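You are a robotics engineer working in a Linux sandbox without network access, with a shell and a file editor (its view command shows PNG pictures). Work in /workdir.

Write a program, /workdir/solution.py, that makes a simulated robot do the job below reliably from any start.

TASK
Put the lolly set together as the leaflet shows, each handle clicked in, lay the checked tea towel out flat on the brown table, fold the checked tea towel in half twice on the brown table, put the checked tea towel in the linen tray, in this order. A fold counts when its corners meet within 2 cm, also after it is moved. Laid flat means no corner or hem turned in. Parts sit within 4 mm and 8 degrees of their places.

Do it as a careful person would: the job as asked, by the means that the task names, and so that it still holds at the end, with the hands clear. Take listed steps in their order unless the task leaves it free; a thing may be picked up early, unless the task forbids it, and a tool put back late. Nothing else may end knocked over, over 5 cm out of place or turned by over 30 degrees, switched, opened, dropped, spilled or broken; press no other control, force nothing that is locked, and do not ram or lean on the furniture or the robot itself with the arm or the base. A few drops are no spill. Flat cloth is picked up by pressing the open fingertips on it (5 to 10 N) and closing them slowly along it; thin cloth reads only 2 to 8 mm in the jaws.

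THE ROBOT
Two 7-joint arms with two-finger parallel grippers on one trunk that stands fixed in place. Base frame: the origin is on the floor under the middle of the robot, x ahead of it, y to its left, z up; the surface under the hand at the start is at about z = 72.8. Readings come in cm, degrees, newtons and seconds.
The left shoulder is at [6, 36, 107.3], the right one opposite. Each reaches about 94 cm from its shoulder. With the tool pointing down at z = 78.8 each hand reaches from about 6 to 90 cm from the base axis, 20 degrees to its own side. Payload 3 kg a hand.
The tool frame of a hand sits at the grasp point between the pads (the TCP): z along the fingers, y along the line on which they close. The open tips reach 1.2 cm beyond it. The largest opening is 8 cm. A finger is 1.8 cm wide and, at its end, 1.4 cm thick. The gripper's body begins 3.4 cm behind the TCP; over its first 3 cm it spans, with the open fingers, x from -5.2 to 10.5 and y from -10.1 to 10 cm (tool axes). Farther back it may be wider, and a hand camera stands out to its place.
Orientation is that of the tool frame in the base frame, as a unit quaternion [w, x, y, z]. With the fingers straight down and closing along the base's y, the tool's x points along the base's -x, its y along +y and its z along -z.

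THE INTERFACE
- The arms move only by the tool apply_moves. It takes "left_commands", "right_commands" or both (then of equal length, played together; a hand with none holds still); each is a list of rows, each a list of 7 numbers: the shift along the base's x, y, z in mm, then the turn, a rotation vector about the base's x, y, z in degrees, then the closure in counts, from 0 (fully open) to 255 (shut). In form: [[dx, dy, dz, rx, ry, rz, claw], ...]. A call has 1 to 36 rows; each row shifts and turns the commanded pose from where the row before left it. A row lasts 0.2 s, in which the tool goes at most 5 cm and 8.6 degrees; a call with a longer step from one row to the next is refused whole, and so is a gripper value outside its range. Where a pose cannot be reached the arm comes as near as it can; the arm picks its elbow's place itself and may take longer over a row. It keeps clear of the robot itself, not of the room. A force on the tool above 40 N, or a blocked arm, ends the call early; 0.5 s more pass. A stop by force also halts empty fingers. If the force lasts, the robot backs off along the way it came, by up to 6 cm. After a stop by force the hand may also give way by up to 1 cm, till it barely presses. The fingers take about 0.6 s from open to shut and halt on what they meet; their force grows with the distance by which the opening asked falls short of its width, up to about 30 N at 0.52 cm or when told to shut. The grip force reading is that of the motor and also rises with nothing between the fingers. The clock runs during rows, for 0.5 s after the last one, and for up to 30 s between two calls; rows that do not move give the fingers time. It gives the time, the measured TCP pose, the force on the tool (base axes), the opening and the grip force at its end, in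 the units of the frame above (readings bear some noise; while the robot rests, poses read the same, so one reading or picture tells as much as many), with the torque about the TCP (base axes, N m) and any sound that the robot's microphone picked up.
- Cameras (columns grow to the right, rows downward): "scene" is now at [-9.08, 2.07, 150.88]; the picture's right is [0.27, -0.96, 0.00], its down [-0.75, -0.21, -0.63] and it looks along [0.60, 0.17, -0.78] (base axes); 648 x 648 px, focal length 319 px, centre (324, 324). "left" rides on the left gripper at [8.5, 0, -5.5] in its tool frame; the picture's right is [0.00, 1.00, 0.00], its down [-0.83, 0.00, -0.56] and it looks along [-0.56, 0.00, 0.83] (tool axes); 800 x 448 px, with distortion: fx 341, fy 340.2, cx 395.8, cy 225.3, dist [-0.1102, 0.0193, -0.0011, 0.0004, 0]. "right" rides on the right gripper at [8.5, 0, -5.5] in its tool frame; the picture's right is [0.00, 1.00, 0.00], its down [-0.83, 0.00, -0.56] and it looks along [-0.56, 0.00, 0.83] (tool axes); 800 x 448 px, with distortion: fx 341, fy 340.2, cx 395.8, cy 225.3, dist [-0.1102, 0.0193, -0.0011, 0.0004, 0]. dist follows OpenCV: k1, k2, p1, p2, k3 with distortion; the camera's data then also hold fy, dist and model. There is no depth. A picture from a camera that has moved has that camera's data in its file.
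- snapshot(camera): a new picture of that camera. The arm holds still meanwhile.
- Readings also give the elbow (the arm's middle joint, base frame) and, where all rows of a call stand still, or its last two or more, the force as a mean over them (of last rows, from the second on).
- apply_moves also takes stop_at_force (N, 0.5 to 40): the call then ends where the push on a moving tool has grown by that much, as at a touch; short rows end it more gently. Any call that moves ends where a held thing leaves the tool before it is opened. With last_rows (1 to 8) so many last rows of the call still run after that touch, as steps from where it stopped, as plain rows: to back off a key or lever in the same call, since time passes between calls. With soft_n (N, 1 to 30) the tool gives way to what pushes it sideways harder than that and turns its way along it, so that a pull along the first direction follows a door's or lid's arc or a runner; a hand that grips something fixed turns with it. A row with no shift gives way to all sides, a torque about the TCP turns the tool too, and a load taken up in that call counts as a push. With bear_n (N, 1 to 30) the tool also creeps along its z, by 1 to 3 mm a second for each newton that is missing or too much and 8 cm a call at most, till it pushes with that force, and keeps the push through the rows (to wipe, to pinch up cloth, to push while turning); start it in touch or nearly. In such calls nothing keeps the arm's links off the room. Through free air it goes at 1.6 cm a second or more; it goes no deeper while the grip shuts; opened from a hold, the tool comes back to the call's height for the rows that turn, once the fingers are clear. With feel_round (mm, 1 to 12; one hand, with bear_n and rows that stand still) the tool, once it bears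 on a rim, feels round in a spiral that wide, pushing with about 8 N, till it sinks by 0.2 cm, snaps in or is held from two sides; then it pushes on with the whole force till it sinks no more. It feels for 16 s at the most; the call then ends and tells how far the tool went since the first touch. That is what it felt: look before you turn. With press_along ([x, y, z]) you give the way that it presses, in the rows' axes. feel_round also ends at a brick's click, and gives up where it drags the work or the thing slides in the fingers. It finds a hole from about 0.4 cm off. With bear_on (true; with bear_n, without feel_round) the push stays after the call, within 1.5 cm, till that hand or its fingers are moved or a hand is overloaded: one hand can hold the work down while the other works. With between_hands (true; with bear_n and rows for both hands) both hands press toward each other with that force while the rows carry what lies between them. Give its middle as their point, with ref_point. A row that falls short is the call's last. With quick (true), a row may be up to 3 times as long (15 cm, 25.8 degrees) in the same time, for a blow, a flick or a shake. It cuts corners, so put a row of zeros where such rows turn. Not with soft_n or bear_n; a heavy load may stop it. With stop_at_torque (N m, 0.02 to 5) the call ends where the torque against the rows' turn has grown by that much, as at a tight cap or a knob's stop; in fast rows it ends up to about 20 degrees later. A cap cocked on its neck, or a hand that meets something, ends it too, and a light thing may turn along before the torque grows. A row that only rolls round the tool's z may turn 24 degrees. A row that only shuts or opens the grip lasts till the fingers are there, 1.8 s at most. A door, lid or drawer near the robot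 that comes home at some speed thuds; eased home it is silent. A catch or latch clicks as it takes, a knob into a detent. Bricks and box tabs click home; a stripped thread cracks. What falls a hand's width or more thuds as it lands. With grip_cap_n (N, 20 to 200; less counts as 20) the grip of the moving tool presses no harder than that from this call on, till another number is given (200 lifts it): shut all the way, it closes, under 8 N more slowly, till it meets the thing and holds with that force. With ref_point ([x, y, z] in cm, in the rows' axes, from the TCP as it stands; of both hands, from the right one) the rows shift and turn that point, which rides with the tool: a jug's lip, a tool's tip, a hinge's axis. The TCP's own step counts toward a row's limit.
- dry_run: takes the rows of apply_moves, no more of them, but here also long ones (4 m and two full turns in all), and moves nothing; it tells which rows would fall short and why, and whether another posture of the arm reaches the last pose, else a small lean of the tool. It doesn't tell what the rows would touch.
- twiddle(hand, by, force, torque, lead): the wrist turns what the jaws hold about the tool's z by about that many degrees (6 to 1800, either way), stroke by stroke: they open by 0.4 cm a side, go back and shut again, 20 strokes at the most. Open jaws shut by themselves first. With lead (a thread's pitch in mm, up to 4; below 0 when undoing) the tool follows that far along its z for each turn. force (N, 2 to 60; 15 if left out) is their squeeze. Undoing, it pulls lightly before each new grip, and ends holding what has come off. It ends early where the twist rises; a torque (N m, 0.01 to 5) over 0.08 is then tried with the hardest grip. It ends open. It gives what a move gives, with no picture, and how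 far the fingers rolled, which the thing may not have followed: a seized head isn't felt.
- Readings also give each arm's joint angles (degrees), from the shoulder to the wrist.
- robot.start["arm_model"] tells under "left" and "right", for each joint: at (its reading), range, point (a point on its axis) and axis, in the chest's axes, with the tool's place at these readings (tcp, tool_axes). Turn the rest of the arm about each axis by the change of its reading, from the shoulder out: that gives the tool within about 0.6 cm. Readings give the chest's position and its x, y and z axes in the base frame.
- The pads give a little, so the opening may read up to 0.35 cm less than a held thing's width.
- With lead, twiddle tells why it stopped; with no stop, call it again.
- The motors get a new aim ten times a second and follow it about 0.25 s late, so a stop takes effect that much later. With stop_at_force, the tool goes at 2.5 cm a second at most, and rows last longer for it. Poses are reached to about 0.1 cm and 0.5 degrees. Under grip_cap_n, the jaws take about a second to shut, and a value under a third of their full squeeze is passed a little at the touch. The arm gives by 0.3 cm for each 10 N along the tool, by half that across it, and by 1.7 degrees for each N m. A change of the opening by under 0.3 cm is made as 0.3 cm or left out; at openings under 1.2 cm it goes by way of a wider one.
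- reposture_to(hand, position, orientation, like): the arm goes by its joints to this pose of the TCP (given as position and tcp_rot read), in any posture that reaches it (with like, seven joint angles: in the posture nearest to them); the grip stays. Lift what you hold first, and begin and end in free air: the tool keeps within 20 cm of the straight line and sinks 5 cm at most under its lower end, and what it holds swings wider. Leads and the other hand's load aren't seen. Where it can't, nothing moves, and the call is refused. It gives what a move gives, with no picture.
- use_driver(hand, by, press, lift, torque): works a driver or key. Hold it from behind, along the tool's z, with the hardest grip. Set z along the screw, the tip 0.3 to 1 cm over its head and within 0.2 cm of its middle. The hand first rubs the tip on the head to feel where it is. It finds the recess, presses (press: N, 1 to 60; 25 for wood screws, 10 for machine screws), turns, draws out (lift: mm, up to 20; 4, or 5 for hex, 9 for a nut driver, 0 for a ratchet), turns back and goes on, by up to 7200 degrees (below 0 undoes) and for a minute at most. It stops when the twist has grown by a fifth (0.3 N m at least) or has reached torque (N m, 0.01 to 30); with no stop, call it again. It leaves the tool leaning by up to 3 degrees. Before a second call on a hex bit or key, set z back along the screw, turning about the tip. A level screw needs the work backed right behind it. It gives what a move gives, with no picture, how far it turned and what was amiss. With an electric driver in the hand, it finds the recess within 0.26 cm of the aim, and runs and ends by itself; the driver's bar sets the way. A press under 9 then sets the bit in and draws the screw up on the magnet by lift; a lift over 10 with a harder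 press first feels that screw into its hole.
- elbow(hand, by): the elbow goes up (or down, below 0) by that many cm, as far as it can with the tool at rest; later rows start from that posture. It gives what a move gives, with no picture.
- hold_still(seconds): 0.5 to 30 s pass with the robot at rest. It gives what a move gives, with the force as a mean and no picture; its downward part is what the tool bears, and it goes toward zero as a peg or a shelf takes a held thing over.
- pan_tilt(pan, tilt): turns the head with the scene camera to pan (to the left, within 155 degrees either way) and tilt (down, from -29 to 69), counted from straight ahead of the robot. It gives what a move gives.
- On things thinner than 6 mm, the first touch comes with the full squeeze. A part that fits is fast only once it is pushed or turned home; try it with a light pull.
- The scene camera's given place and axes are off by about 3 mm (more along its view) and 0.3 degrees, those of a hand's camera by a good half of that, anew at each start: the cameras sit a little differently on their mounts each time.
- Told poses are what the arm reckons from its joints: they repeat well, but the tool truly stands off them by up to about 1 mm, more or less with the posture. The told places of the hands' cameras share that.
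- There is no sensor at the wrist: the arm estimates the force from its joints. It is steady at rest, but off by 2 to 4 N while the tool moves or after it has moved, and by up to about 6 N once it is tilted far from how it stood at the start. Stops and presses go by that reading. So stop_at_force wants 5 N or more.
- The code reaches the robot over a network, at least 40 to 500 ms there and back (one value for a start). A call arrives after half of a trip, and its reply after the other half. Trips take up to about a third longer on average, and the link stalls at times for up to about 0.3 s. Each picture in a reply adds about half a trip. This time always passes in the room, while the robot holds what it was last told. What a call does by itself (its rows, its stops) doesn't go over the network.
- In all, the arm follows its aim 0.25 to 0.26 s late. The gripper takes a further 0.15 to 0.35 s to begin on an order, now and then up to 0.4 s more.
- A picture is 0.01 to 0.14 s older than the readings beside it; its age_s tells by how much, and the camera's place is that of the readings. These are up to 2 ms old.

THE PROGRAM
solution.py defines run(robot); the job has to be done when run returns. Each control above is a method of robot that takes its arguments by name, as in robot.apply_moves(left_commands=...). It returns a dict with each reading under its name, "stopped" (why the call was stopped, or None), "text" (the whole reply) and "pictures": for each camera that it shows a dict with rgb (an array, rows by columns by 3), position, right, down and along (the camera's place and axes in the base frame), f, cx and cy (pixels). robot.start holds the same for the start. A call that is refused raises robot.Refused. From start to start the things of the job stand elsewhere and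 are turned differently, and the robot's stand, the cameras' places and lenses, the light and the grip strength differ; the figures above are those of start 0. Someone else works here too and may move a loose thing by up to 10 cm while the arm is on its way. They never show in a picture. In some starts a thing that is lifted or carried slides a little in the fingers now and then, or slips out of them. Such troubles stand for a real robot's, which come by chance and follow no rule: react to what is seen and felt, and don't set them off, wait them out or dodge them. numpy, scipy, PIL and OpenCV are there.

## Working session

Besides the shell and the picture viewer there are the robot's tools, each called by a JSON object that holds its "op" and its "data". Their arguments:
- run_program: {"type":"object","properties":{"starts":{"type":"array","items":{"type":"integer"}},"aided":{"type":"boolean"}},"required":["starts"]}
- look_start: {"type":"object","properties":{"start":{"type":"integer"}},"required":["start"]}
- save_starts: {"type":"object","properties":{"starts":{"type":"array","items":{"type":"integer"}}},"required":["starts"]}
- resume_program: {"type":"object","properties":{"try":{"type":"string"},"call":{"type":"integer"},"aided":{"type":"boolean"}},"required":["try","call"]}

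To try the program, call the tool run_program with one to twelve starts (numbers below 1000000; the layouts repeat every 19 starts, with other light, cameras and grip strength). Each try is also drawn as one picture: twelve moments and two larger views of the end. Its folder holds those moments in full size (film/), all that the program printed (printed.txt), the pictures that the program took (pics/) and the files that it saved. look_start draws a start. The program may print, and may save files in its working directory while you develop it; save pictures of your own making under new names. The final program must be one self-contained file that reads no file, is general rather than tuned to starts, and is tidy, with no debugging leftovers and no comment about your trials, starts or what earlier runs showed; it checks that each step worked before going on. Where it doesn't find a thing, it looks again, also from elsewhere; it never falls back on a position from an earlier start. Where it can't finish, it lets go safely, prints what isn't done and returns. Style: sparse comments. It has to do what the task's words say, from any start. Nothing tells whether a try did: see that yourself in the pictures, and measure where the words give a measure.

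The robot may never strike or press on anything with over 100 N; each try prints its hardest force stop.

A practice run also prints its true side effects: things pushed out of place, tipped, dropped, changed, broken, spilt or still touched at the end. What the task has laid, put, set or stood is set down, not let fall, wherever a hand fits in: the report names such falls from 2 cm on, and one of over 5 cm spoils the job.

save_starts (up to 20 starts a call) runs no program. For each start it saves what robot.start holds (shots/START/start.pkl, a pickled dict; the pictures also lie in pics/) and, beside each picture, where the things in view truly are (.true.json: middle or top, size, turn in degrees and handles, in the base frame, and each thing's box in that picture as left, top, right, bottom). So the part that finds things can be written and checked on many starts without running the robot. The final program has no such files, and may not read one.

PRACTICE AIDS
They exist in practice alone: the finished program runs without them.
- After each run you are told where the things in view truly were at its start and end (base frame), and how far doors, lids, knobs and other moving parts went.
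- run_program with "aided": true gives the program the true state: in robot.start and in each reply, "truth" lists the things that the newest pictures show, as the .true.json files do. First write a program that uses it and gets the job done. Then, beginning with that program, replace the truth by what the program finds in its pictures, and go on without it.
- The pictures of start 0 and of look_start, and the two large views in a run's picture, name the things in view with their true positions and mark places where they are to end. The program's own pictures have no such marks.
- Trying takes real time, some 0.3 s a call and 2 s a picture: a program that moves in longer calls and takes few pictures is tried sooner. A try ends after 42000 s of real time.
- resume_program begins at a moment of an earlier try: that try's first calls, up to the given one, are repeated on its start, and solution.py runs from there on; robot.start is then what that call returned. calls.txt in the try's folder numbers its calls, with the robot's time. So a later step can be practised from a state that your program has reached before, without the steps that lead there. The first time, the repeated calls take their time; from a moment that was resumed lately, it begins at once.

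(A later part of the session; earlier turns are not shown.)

```bash
cd /workdir && wc -l src/*.py && ls runs | tail -15 && ls dev | head -100
```

```text
   279 src/00_core.py
    44 src/01_dev.py
   138 src/05_rig.py
   169 src/10_vision.py
    82 src/12_models.py
    90 src/14_fit.py
   208 src/16_world.py
   294 src/18_room.py
    86 src/20_grasps.py
   439 src/22_lolly.py
   104 src/30_cloth.py
   341 src/32_towel.py
   110 src/33_flat.py
   103 src/34_fold.py
   176 src/35_rim.py
    45 src/36_stow.py
    45 src/90_run.py
     7 src/95_dev.py
  2760 total
098_start5
098_start6
098_start9
099_start0
099_start10
099_start11
099_start12
099_start13
099_start14
099_start15
099_start16
099_start3
099_start5
099_start6
099_start9
a.png
b.png
build.sh
bx.sh
col.pkl
ctx.py
e.py
ed.py
fake.py
fk2.py
hm.py
l.sh
last.sh
lay.pkl
lib.py
ll.sh
m1.py
m10.py
m11.py
m12.py
m13.py
m14.py
m15.py
m16.py
m17.py
m18.py
m19.py
m2.py
m20.py
m21.py
m22.py
m23.py
m24.py
m25.py
m26.py
m27.py
m3.py
m4.py
m5.py
m6.py
m7.py
m8.py
m9.py
mont.py
par.sh
pk.sh
pv.py
sh.sh
tools.py
v.py
v2.py
v3.py
v4.py
w1.py
w10.py
w11.py
w12.py
w13.py
w2.py
w3.py
w4.py
w5.py
w6.py
w7.py
w8.py
w9.py
x1.py
x10.py
x11.py
x12.py
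x13.py
x14.py
x2.py
x20.py
x21.py
x22.py
x23.py
x23b.py
x24.py
x25.py
x25b.py
x26.py
x27.py
x3.py
x4.py
x5.py
x6.py
x7.py
x8.py
x9.py
xe.py
xg.py
xg0.py
xh.py
xh0.py
xh1.py
xi.py
xi0.py
xi1.py
xj.py
```

```bash
cd /workdir && cat src/33_flat.py
```

```text
class Flattening(Towel):
    """Lets big folds fall open over the rim, wipes small ones open, and turns the towel over to get at those underneath."""

    ROLL_ROOM = 20

    def flatten(self):
        self.inspect(closely=False)
        for cure in (self.iron, self.brush, self.iron, self.brush, self.turn_over, self.iron, self.brush, self.iron):
            if cure != self.brush or self.strokes:
                cure()
                if self.inspect(closely=cure != self.turn_over):
                    return self.corners
        if self.lacks.max() > 1.6 or self.share < 0.93:
            raise Failure("the towel does not come to lie flat")
        return self.corners

    def inspect(self, closely):
        """Notes where the corners should be, where the towel's tips are and which strokes it needs; tells whether it lies flat."""
        outline = self.overview()
        pose, length, width = outline.sheet()
        corners, rim = apply(pose, np.sign(CORNERS) * [width / 2, length / 2, 0]), cKDTree(outline.points)
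        inwards = inwards_of(corners)
        ends = outline.points[np.argmin(outline.points @ inwards.T, axis=0)]
        self.corners = np.array([outline.square(*corner) for corner in zip(ends, inwards)])
        self.lacks, self.share = ((ends - self.corners) * inwards).sum(1), outline.area / (LONG * SHORT)
        true(self, f"SHEET {self.share:.2f} {length:.1f} {width:.1f} lacks {self.lacks} sides {sides_of(self.corners)} at {apply(inverse(self.site), pose[:3, 3])[:2]} {gap(pose, self.site)[1]:.0f} |", None)  #D
        if self.share < 0.6 or gap(pose, self.site)[1] > 30:
            raise Failure("the towel has not opened out")
        even = False
        if closely and self.share > 0.88:
            with contextlib.suppress(Failure):
                self.corners, self.lacks = self.measure(self.corners)
                even = np.abs(sides_of(self.corners) - [LONG, SHORT] * 2).max() < 1.3
        self.strokes = [(corner + (2 * lack + 4) * inward, corner - 1.5 * inward)
                        for corner, inward, lack in zip(self.corners, inwards, self.lacks) if lack > 0.7]
        for first, last in zip(ends, np.roll(ends, -1, 0)):
            hem, inward = np.linspace(first, last, 20)[2:-2], unit(np.cross(last - first, Z))
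            dents = rim.query(hem)[0] * ~outline.covers(hem)
            if dents.max() > 1.8:
                log("   hem", apply(inverse(self.site), hem[dents.argmax()]), dents.max())  #D
                self.strokes.append((hem[dents.argmax()] + (2 * dents.max() + 4) * inward, hem[dents.argmax()] - 2 * inward))
        return even and not self.strokes

    def presses(self, hand, spot, *motions):
        """Stances for pressing the shut fingers on a spot."""
        found = [stance for turn in (0, 45, 90, 135) for stance in self.stances(hand, spot, heading(turn), 0.0, *motions)[:3]]
        return sorted(found, key=lambda stance: stance.cost)

    def iron(self):
        """Slides the towel under the fingertips until most of it hangs over the rim, and draws it back onto the site."""
        rig, far, half = self.rig, midway(*self.corners[:2]), sides_of(self.corners)[0] / 2
        brink, options = frame(self.site[:3, 3], self.room.rim[:3, :3]) @ frame((self.edge + 6) * X), []
        for back, inside in itertools.product((3.5, 7, 11), (4, 9)):
            starts = {h: far @ frame((-back, SIDE[h] * (half - inside), self.room.z - far[2, 3])) for h in HANDS}
            motions = {h: [place @ frame(SIDE[h] * (min(half + 1, LONG / 2) - inside) * Y) @ inverse(starts[h])
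                           for place in (brink, self.site @ frame((self.near + SHORT - back) * X))] for h in HANDS}
            cost, plan = self.together({h: self.presses(h, starts[h][:3, 3], *motions[h]) for h in HANDS})
            options.append((cost + (back + inside) / 4, plan, motions))
            if cost < 1.2:
                break
        _, plan, motions = min(options, key=lambda option: option[0])
        log("IRON", np.array([o[0] for o in options]), plan and [round(angle_between(s.tool[:3, 2], -Z)) for s in plan.values()])  #D
        self.touch(plan, [0.0, 0.0])
        self.pin(HANDS)
        tools = {hand: rig.pose(hand) for hand in HANDS}
        for leg, settle in enumerate((8, 2)):
            log("   pinned", rig.force("left"), rig.force("right"), rig.state["stopped"])  #D
            rig.move_both({h: motions[h][leg] @ tools[h] for h in HANDS}, speed=1.2, smooth=3, settle=settle)
            leg or true(self, "HUNG")  #D
        self.lift_off()

    def pin(self, hands):
        self.rig.move_both({hand: shifted(self.rig.pose(hand), -0.25 * Z) for hand in hands}, settle=2)

    def lift_off(self):
        self.rig.move_both({hand: shifted(self.rig.pose(hand), 5 * Z) for hand in HANDS}, speed=1.5)

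    def brush(self):
        """Pins the towel with one hand and runs the other's fingertips lightly along each stroke."""
        rig, cloth = self.rig, Hull([*(self.corners - 9 * Z), *(self.corners + 9 * Z)])
        for start, end in self.strokes:
            options, wipes = [], {hand: self.presses(hand, start, frame(end - start)) for hand in HANDS}
            for turn, length in itertools.product((0, 20, -20, 40, -40), (22, 28)):
                spot = start + length * rot(Z, turn) @ unit(start - end)
                for hand in HANDS if cloth.distance(spot) < -2 and min([o[0] for o in options], default=9) > 1 + abs(turn) / 20 else ():
                    cost, plan = self.together({hand: wipes[hand], OTHER[hand]: self.presses(OTHER[hand], spot)})
                    options.append((cost + abs(turn) / 20, plan, hand))
            _, plan, hand = min(options, key=lambda option: option[0], default=[None] * 3)
            log("WIPE", hand, apply(inverse(self.site), end)[:2], np.array([o[0] for o in options]), plan and [round(angle_between(s.tool[:3, 2], -Z)) for s in plan.values()])  #D
            with contextlib.suppress(Failure):
                self.touch(plan, [0.0, 0.0])
                self.pin([OTHER[hand]])
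                tool = shifted(rig.pose(hand), 0.08 * Z)
                rig.move(hand, [tool, tool, shifted(tool, end - start)], speed=0.7)
                log("   wiped", round(tool[2, 3] - plan[hand].tool[2, 3], 2), rig.force(OTHER[hand]))  #D
                self.lift_off()

    def turn_over(self):
        """Lifts the towel by two ridges along its far hem and lays it down again from behind."""
        far, halves = midway(*self.corners[:2]), sides_of(self.corners)[0] / 2 - [3, 5, 7]
        grips = {half: {h: (apply(far, [-7, SIDE[h] * half, 0]), -SIDE[h] * far[:3, 1], 5.5) for h in HANDS} for half in halves}
        half = min(halves, key=lambda half: self.pinch_plan(grips[half])[0] - half / 2)
        log("FLIP", half)  #D
        self.pinch(grips[half])
        for stops in ((-2, 12), (-12, 33), (18, 35), (22, 31)), ((14, 25), (self.near + 10, 5), (self.near + 5, 0.6)):
            self.carry({h: [(self.at(ahead, SIDE[h] * (half - 0.2), height), self.way(0, -SIDE[h])) for ahead, height in stops]
                        for h in HANDS}, speed=2.5, smooth=3, settle=7)
        self.release(HANDS, 3.0)
```

```bash
cd /workdir && cat src/32_towel.py
```

```text
# ---------------------------------------------------------------- handling the towel

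class Stance:
    """How a hand stands on the towel to pinch up a ridge."""

    def __init__(self, cost, tool, joints, turn):
        self.cost, self.tool, self.joints, self.turn = cost, tool, joints, turn


class Towel:
    """Moves of the hands on the towel, about a clear site on the table.

    A grip is a spot, the way that the pinched ridge runs from it and the opening of the jaws.
    """

    ROLL_ROOM = 80

    def __init__(self, room):
        self.room, self.rig = room, room.rig
        self.site = room.towel_site()
        self.edge = -(inverse(room.table.pose) @ self.site)[0, 3]
        self.near = max(self.edge + 3, -2 - SHORT / 2)
        self.centre = float(np.clip(-self.site[1, 3], -8, 8))
        self.held = {}

    def at(self, ahead, left, height=0.0):
        return apply(self.site, [ahead, left, height])

    def way(self, ahead, left, up=0.0):
        return self.site[:3, :3] @ unit([ahead, left, up])

    def tips(self, hand):
        return backed(self.rig.pose(hand), -TIP)[:3, 3]

    def overview(self):
        self.room.park()
        for turn in (0, 25, -25):
            self.rig.turn_head(bearing(self.at(9, 0)) + turn, 50)
            picture = self.rig.look("scene")
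            self.room.heap = find_heap(picture, self.room.table)
            with contextlib.suppress(Failure):
                return Outline(self.room, picture)
        raise Failure("the towel is not on the table")

    def close_view(self, hand, target, inward, distance, height=0.2):
        stances = self.stances(hand, target + 2 * inward, inward, 6.0)
        yaw = bearing(inward) + (stances[0].turn if stances else 0)
        pictures = self.room.look_at(hand, target + 0.2 * distance * heading(yaw), distance, [yaw], lean=-18)
        if not pictures:
            raise Failure(f"the {hand} camera cannot be brought over the towel")
        return Outline(self.room, pictures[0], height)

    def stances(self, hand, spot, ridge, width, *motions):
        room, arm, options = self.room, self.rig.arms[hand], list(itertools.product((0, 180), (0, 12, -12, 24, -24, 35, -35)))
        tools = [backed(down(spot, bearing(ridge) + turn, lean), TIP) for turn, lean in options]
        tools = [shifted(tool, (room.z - fingers(tool, width)[0].lowest) * Z) for tool in tools]
        joints, slack = arm.solve(tools)
        for motion in (*motions, *(frame(6 * Z) @ motion for motion in (np.eye(4), *motions[-1:]))):
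            slack = np.minimum(slack, arm.solve(motion @ tools, joints)[1])
        points, found = room.obstacles(), []
        for (turn, lean), tool, q, spare in zip(options, tools, joints, slack):
            if spare > 4:
                parts = [part for motion in (np.eye(4), *motions) for part in hand_parts(motion @ tool, width)]
                free = min(clearance(parts, points), room.arm_room(hand, q, points), parts[-1].lowest - room.z - 1)
                cost = abs(lean) / 40 + turn / 900 + max(20 - spare, 0) / 20 + max(self.ROLL_ROOM - arm.roll_room(q), 0) / 50
                found.append(Stance(cost + tightness(free, 1.0), tool, q, turn))
        return sorted((s for s in found if s.cost < np.inf), key=lambda s: s.cost)

    def together(self, choices):
        """The cost of the stances, one for each hand, that go together best, and those stances."""
        best = np.inf, None
        for stances in itertools.product(*choices.values()):
            cost, plan = sum(s.cost for s in stances), dict(zip(choices, stances))
            if cost < best[0]:
                cost += tightness(self.room.room_between({h: plan[h].joints if h in plan else self.rig.joints(h) for h in HANDS}), 4.0)
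                best = min(best, (cost, plan), key=lambda b: b[0])
        return best

    def pinch_plan(self, grips):
        return self.together({hand: self.stances(hand, *grip) for hand, grip in grips.items()})

    def touch(self, plan, widths):
        room, rig = self.room, self.rig
        if not plan:
            raise Failure("the hands cannot get at the towel")
        rig.asked.update(zip(plan, widths))
        room.travel({h: shifted(s.tool, 5 * Z) for h, s in plan.items()}, {h: s.joints for h, s in plan.items()})
        rig.move_both({h: shifted(s.tool, 1.3 * Z) for h, s in plan.items()}, speed=0.5, settle=0, stop_at_force=7)
        for hand, stance in plan.items():
            rig.probe(hand, shifted(stance.tool, -0.6 * Z), 0.16, 6)

    def pinch(self, grips):
        rig, (_, plan) = self.rig, self.pinch_plan(grips)
        self.touch(plan, [grip[2] for grip in grips.values()])
        touched = np.array([rig.place(h)[2] - s.tool[2, 3] for h, s in plan.items()])  #D
        rows = {hand: [] for hand in plan}
        for share, hand in itertools.product([1, 1, *np.linspace(1, 0, int(2 * max(rig.asked[h] for h in plan)) + 2), 0, 0], plan):
            rig.asked[hand] = share * grips[hand][2]
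            rows[hand].append(rig.row(hand))
        if rig.send(rows, bear_n=5, press_along=[0, 0, -1]):
            log("   SPIKE", rig.state["stopped"][:80])  #D
            rig.grip(plan, 0.0)
        rig.move_both({hand: shifted(rig.pose(hand), 0.8 * Z) for hand in plan})
        log("pinch", *plan, "w", np.array([g[2] for g in grips.values()]), "touch", touched, "lean", [(round(angle_between(s.tool[:3, 2], -Z)), s.turn) for s in plan.values()], [rig.opening(h) for h in plan])  #D
        self.held.update({hand: stance.turn for hand, stance in plan.items()})
        self.check_holds()

    def check_holds(self):
        lost = [hand for hand in self.held if self.rig.opening(hand) < 0.06]
        for hand in lost:
            del self.held[hand]
        if lost:
            self.rig.grip(lost, 3.0)
            raise Failure(f"the towel is not in the {lost[0]} hand")

    def holds(self, hand, point, ridge, last):
        """Stances that bring the fingertips to a point, those first in which the tool leans and turns least."""
        room, arm = self.room, self.rig.arms[hand]
        wished = down(point, bearing(ridge), 90 - angle_between(ridge, Z)) @ frame(R=rot(Z, last.turn))
        hinge = np.cross(point - arm.shoulder, Z)
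        turns = np.array(list(itertools.product((0, 12, 25, 40, 55, 70, -15, -30, -45), (0, 25, -25, 55, -55, 95, -95, 140, -140))))
        tools = [backed(frame(point, rot(hinge, tilt) @ rot(Z, spin) @ wished[:3, :3]), TIP) for tilt, spin in turns]
        tools = [shifted(t, max(0.0, point[2] - min(f.lowest for f in fingers(t, 1.0))) * Z) for t in tools]
        joints, slack = arm.solve(tools, last.joints)
        if (slack > 3).mean() < 0.2:
            joints, slack = arm.solve(tools)
        costs = np.abs(turns) @ [1, 1.2] + 2 * np.maximum(16 - slack, 0) + np.maximum(np.abs(joints - last.joints).max(1) - 110, 0)
        points = room.obstacles()
        for k in np.argsort(costs):
            parts = hand_parts(tools[k], 1.0)
            if slack[k] > 3 and min(clearance(parts, points), room.arm_room(hand, joints[k], points), parts[-1].lowest - room.z) > 0.3:
                yield Stance(costs[k] / 40, tools[k], joints[k], last.turn)

    def track(self, ways, plan):
        """Costs and stances along ways, whose stops are points for the fingertips with the way that the pinched ridge is to run."""
        for stops in zip(*ways.values()):
            cost, plan = self.together({h: itertools.islice(self.holds(h, *stop, plan[h]), 9) for h, stop in zip(ways, stops)})
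            if plan is None:
                raise Failure("the arms cannot take the towel where it should go")
            yield cost, plan

    def carry(self, ways, speed=3.0, smooth=6, **options):
        track = list(self.track(ways, {h: Stance(0, self.rig.pose(h), self.rig.joints(h), self.held[h]) for h in ways}))
        goals = {hand: [plan[hand].tool for _, plan in track] for hand in ways}
        stopped = self.rig.move_both(goals, speed=speed, smooth=smooth, **options)
        self.check_holds()
        if not (stopped and options):
            self.room.check(stopped, {})
            self.room.go({hand: poses[-1] for hand, poses in goals.items() if not self.rig.is_at(hand, poses[-1])})

    def release(self, hands, width=6.0):
        hands = list(hands)
        self.rig.grip(hands, width, wait=3)
        for hand in hands:
            self.held.pop(hand, None)
        self.room.go({hand: shifted(backed(self.rig.pose(hand), 2), 4 * Z) for hand in hands}, speed=1.5)

    def put_down(self):
        """Lowers onto the table whatever the hands still hold of the towel."""
        for ahead in (4, 0, 8):
            with contextlib.suppress(Failure):
                self.check_holds()
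                if self.held:
                    lefts = {h: -8 + 9 * SIDE[h] * (len(self.held) - 1) for h in self.held}
                    self.room.park(set(HANDS) - set(self.held))
                    self.carry({h: [(self.at(ahead, left, height), self.way(0, -SIDE[h]))
                                    for height in (max(self.tips(h)[2] - self.room.z, 38), 4)] for h, left in lefts.items()}, speed=2.0)
                break
        self.release(self.held) if self.held else None

    def middle_grips(self, corners, width, depth):
        """Both ways to give the hands the middles of two opposite sides."""
        ends = (corners[::2] + corners[1::2]) / 2
        line = unit(ends[1] - ends[0])
        grips = [(ends[0] + depth * line, line, width), (ends[1] - depth * line, -line, width)]
        return [dict(zip(HANDS, order)) for order in (grips, grips[::-1])]

    def measure(self, corners, height=0.2):
        """Looks closely at the corners, two with each hand; returns where they are and how much each lacks of its tip."""
        self.room.park()
        grips = min(self.middle_grips(corners, 6.0, 0.0), key=lambda g: self.pinch_plan(g)[0])
        found, lacks, inwards = corners.copy(), np.zeros(4), inwards_of(corners)
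        for hand, (middle, line, _) in grips.items():
            self.room.park([OTHER[hand]])
            outline = self.close_view(hand, middle, line, 0.55 * norm(corners[0] - corners[1]), height)
            for k in np.argsort(norm(corners - middle))[:2]:
                found[k] = outline.square(outline.corner_like(corners[k], inwards[k], 6.0).tip, inwards[k])
                lacks[k] = -outline.reach(found[k], inwards[k])
        true(self, f"measured {' '.join('%.1f,%.1f' % tuple(p[:2]) for p in apply(inverse(self.site), found))} sides {sides_of(found)} lacks {lacks} |")  #D
        return found, lacks


class Spreading(Towel):
    """Lets gravity find the corners, then lays the towel down by one long edge."""

    @property
    def apart(self):
        return norm(self.tips("left") - self.tips("right"))

    @property
    def pull(self):
        return (self.rig.force("right") - self.rig.force("left")) @ self.way(0, 1) / 2

    def spread(self):
        """Returns the corners of the towel once it lies flat."""
        for _ in range(PAR.get("spreads", 5)):
            try:
                self.unfold(self.overview())
                self.lay_out()
                return Flattening(self.room).flatten()
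            except Failure as trouble:
                true(self, f"TROUBLE {trouble}")  #D
                self.put_down()
        raise Failure("the towel does not come to lie flat")

    def take_corner(self, hand, tip, inward, within):
        for depth in (1.6, 2.0, 2.6):
            outline = self.close_view(hand, tip, inward, 18 + within)
            corner = outline.corner_like(tip, inward, within)
            true(self, f"corner {hand} {apply(inverse(self.site), corner.tip)[:2]} {bearing(corner.inward):.0f} angle {corner.angle:.0f} off {norm(corner.tip - tip):.1f} |", None)  #D
            spot, width = outline.span(corner, depth)
            others = set(self.held)
            try:
                return self.pinch({hand: (spot, corner.inward, min(width + 1.2, OPEN))})
            except Failure:
                if set(self.held) != others:
                    raise
                tip, inward = corner.tip, corner.inward
                self.room.go({hand: self.room.raised(self.rig.pose(hand), 7)})
        raise Failure(f"the {hand} hand gets no hold of the towel")

    def unfold(self, outline):
        hand = self.take_any(outline)
        for _ in range(7):
            length = self.take_lowest(hand)
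            hand = OTHER[hand]
            if length > 44 and self.stretch() > DIAGONAL - 7:
                hand = self.show_flaps()
                self.release([hand])
                self.take_corner(hand, self.at(self.edge + 5, self.centre / 2 + 10.5 * SIDE[hand]), self.way(1, 0), 9.0)
                return
        raise Failure("the towel does not come open")

    def take_any(self, outline):
        plans = [(self.pinch_plan({hand: (c.tip + 2 * c.inward, c.inward, OPEN)})[0] + abs(c.angle - 80) / 60, hand, c)
                 for c in outline.corners(150) for hand in HANDS]
        for _, hand, corner in sorted(plans, key=lambda plan: plan[0])[:3]:
            with contextlib.suppress(Failure):
                self.room.park([OTHER[hand]])
                self.take_corner(hand, corner.tip, corner.inward, 7.0)
                return hand
        raise Failure("no corner of the towel can be taken")

    def take_lowest(self, hand):
        """Hangs the towel from one hand, trails its lowest corner on the table and takes that with the other.

        Returns how long the towel hung down.
        """
        other, side = OTHER[hand], SIDE[hand]
        inward = self.way(0, -side)
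        if other in self.held:
            self.carry({h: [(self.at(0, self.centre + 14 * SIDE[h], 20 if h == hand else 10), self.way(0, -SIDE[h]))] for h in HANDS})
            self.release([other])
        self.room.park([other])
        feet = [self.at(0, self.centre + side * left) for left in range(-14, 12, 2)]
        foot = next((f for f in feet if self.rig.arms[hand].span(f) < 80), feet[-1])
        self.carry({hand: [(at_height(self.rig.place(hand), self.room.z + 36), inward), (foot + (DIAGONAL + 3) * Z, inward)]})
        length = self.hanging_length(hand)
        true(self, f"hang {length:.1f} |", None)  #D
        self.carry({hand: [(foot - way * inward + max(length + height, 14) * Z, inward)
                           for way, height in ((0, 1), (28, -13), (42, -24))]}, speed=2.2)
        rim = Outline(self.room, self.rig.look("scene")).points
        self.take_corner(other, rim[np.argmax(rim @ inward)], -inward, 8.0)
        return length

    def hanging_length(self, hand):
        picture, top = self.rig.look("scene"), self.rig.place(hand)
        try:
            rim = Outline(self.room, picture).points
        except Failure:
            return DIAGONAL / 2
        heights = picture.on_plane(picture.project(rim), top, unit(at_height(top - picture.eye, 0)))[:, 2]
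        return float(np.clip(top[2] - TIP - heights.min(), DIAGONAL / 2, DIAGONAL - 1))

    def diagonal(self, *stops):
        return {h: [(self.at(ahead, self.centre / 2 + SIDE[h] * half, height), self.way(0, -SIDE[h])) for ahead, half, height in stops]
                for h in HANDS}

    def stretch(self):
        """Pulls the towel taut between the hands; returns their distance."""
        half = min(self.apart / 2, 21)
        self.carry(self.diagonal((0, half - 2, 28), (13, half, 37)))
        for _ in range(3):
            self.carry(self.diagonal((13, DIAGONAL / 2 - 2.5, 35)), stop_at_force=9)
            if not self.rig.state["stopped"] or self.pull > 2.5:
                break
        log("stretch", 2 * half, self.apart, self.pull, bool(self.rig.state["stopped"]))  #D
        return self.apart

    def show_flaps(self):
        """Draws the free corners of the diagonally held towel over the table's rim; returns the hand next to the upper one."""
        self.carry(self.diagonal((self.edge - 6, 27.5, 35)), speed=2.0)
        self.rig.rest(1.5)
        self.carry(self.diagonal((self.edge - 6, 27.5, 20)), speed=2.0, smooth=2)
        self.carry(self.diagonal((self.edge + 25, 27, 13), (self.edge + 31, 25.5, 7)), speed=2.0, smooth=3)
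        return self.upper_flap(Outline(self.room, self.rig.look("scene")))

    def upper_flap(self, outline):
        """Tells the upper flap by the slant of the stripes beyond the notch between the two free corners."""
        lanes = np.array([[self.at(self.edge + ahead, self.centre / 2 + left) for ahead in range(1, 25)] for left in range(-18, 19)])
        starts = np.cumprod(~outline.covers(lanes[:, :-1]), axis=1).sum(1)
        k = np.argmax(starts - np.maximum(np.minimum.accumulate(starts), np.minimum.accumulate(starts[::-1])[::-1])
                      - np.abs(np.arange(-18, 19)) / 8)
        notch = lanes[k, starts[k]]
        slant = wrap(outline.weave(notch + 7 * self.way(1, 0), 7) - bearing(self.way(1, 0)), 90)
        true(self, f"flaps {slant:.0f} |", None)  #D
        return "right" if slant < 0 else "left"

    def long_edge(self, *stops):
        return {h: [(self.at(ahead, SIDE[h] * (LONG / 2 - slack), height), self.way(1, -SIDE[h])) for ahead, slack, height in stops]
                for h in HANDS}

    def lay_out(self):
        """Hangs the towel from its long edge and draws it onto the site from behind."""
        self.carry(self.long_edge((-3, 6, 25), (18, 4, SHORT + 3)))
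        slack = self.tauten()
        self.carry(self.long_edge((22, slack, SHORT + 0.5)), smooth=2)
        self.rig.rest(1.0)
        self.carry(self.long_edge((14, slack, SHORT - 5), (self.near + 5, slack, 5), (self.near, slack + 0.3, 0.6)), speed=3.0, smooth=3)
        self.release(HANDS)

    def tauten(self):
        """Draws the held long edge straight without stretching it; returns how far each hand is to stay inside its end."""
        for _ in range(int((LONG - 2.4 - self.apart) / 0.8)):
            self.rig.move_both({h: shifted(self.rig.pose(h), 0.4 * self.way(0, SIDE[h])) for h in HANDS}, settle=2)
            if self.pull > 4.5:
                break
        log("   taut", self.apart, self.pull)  #D
        return (LONG - self.apart) / 2 + max(self.pull - 1.5, 0) / 8
```

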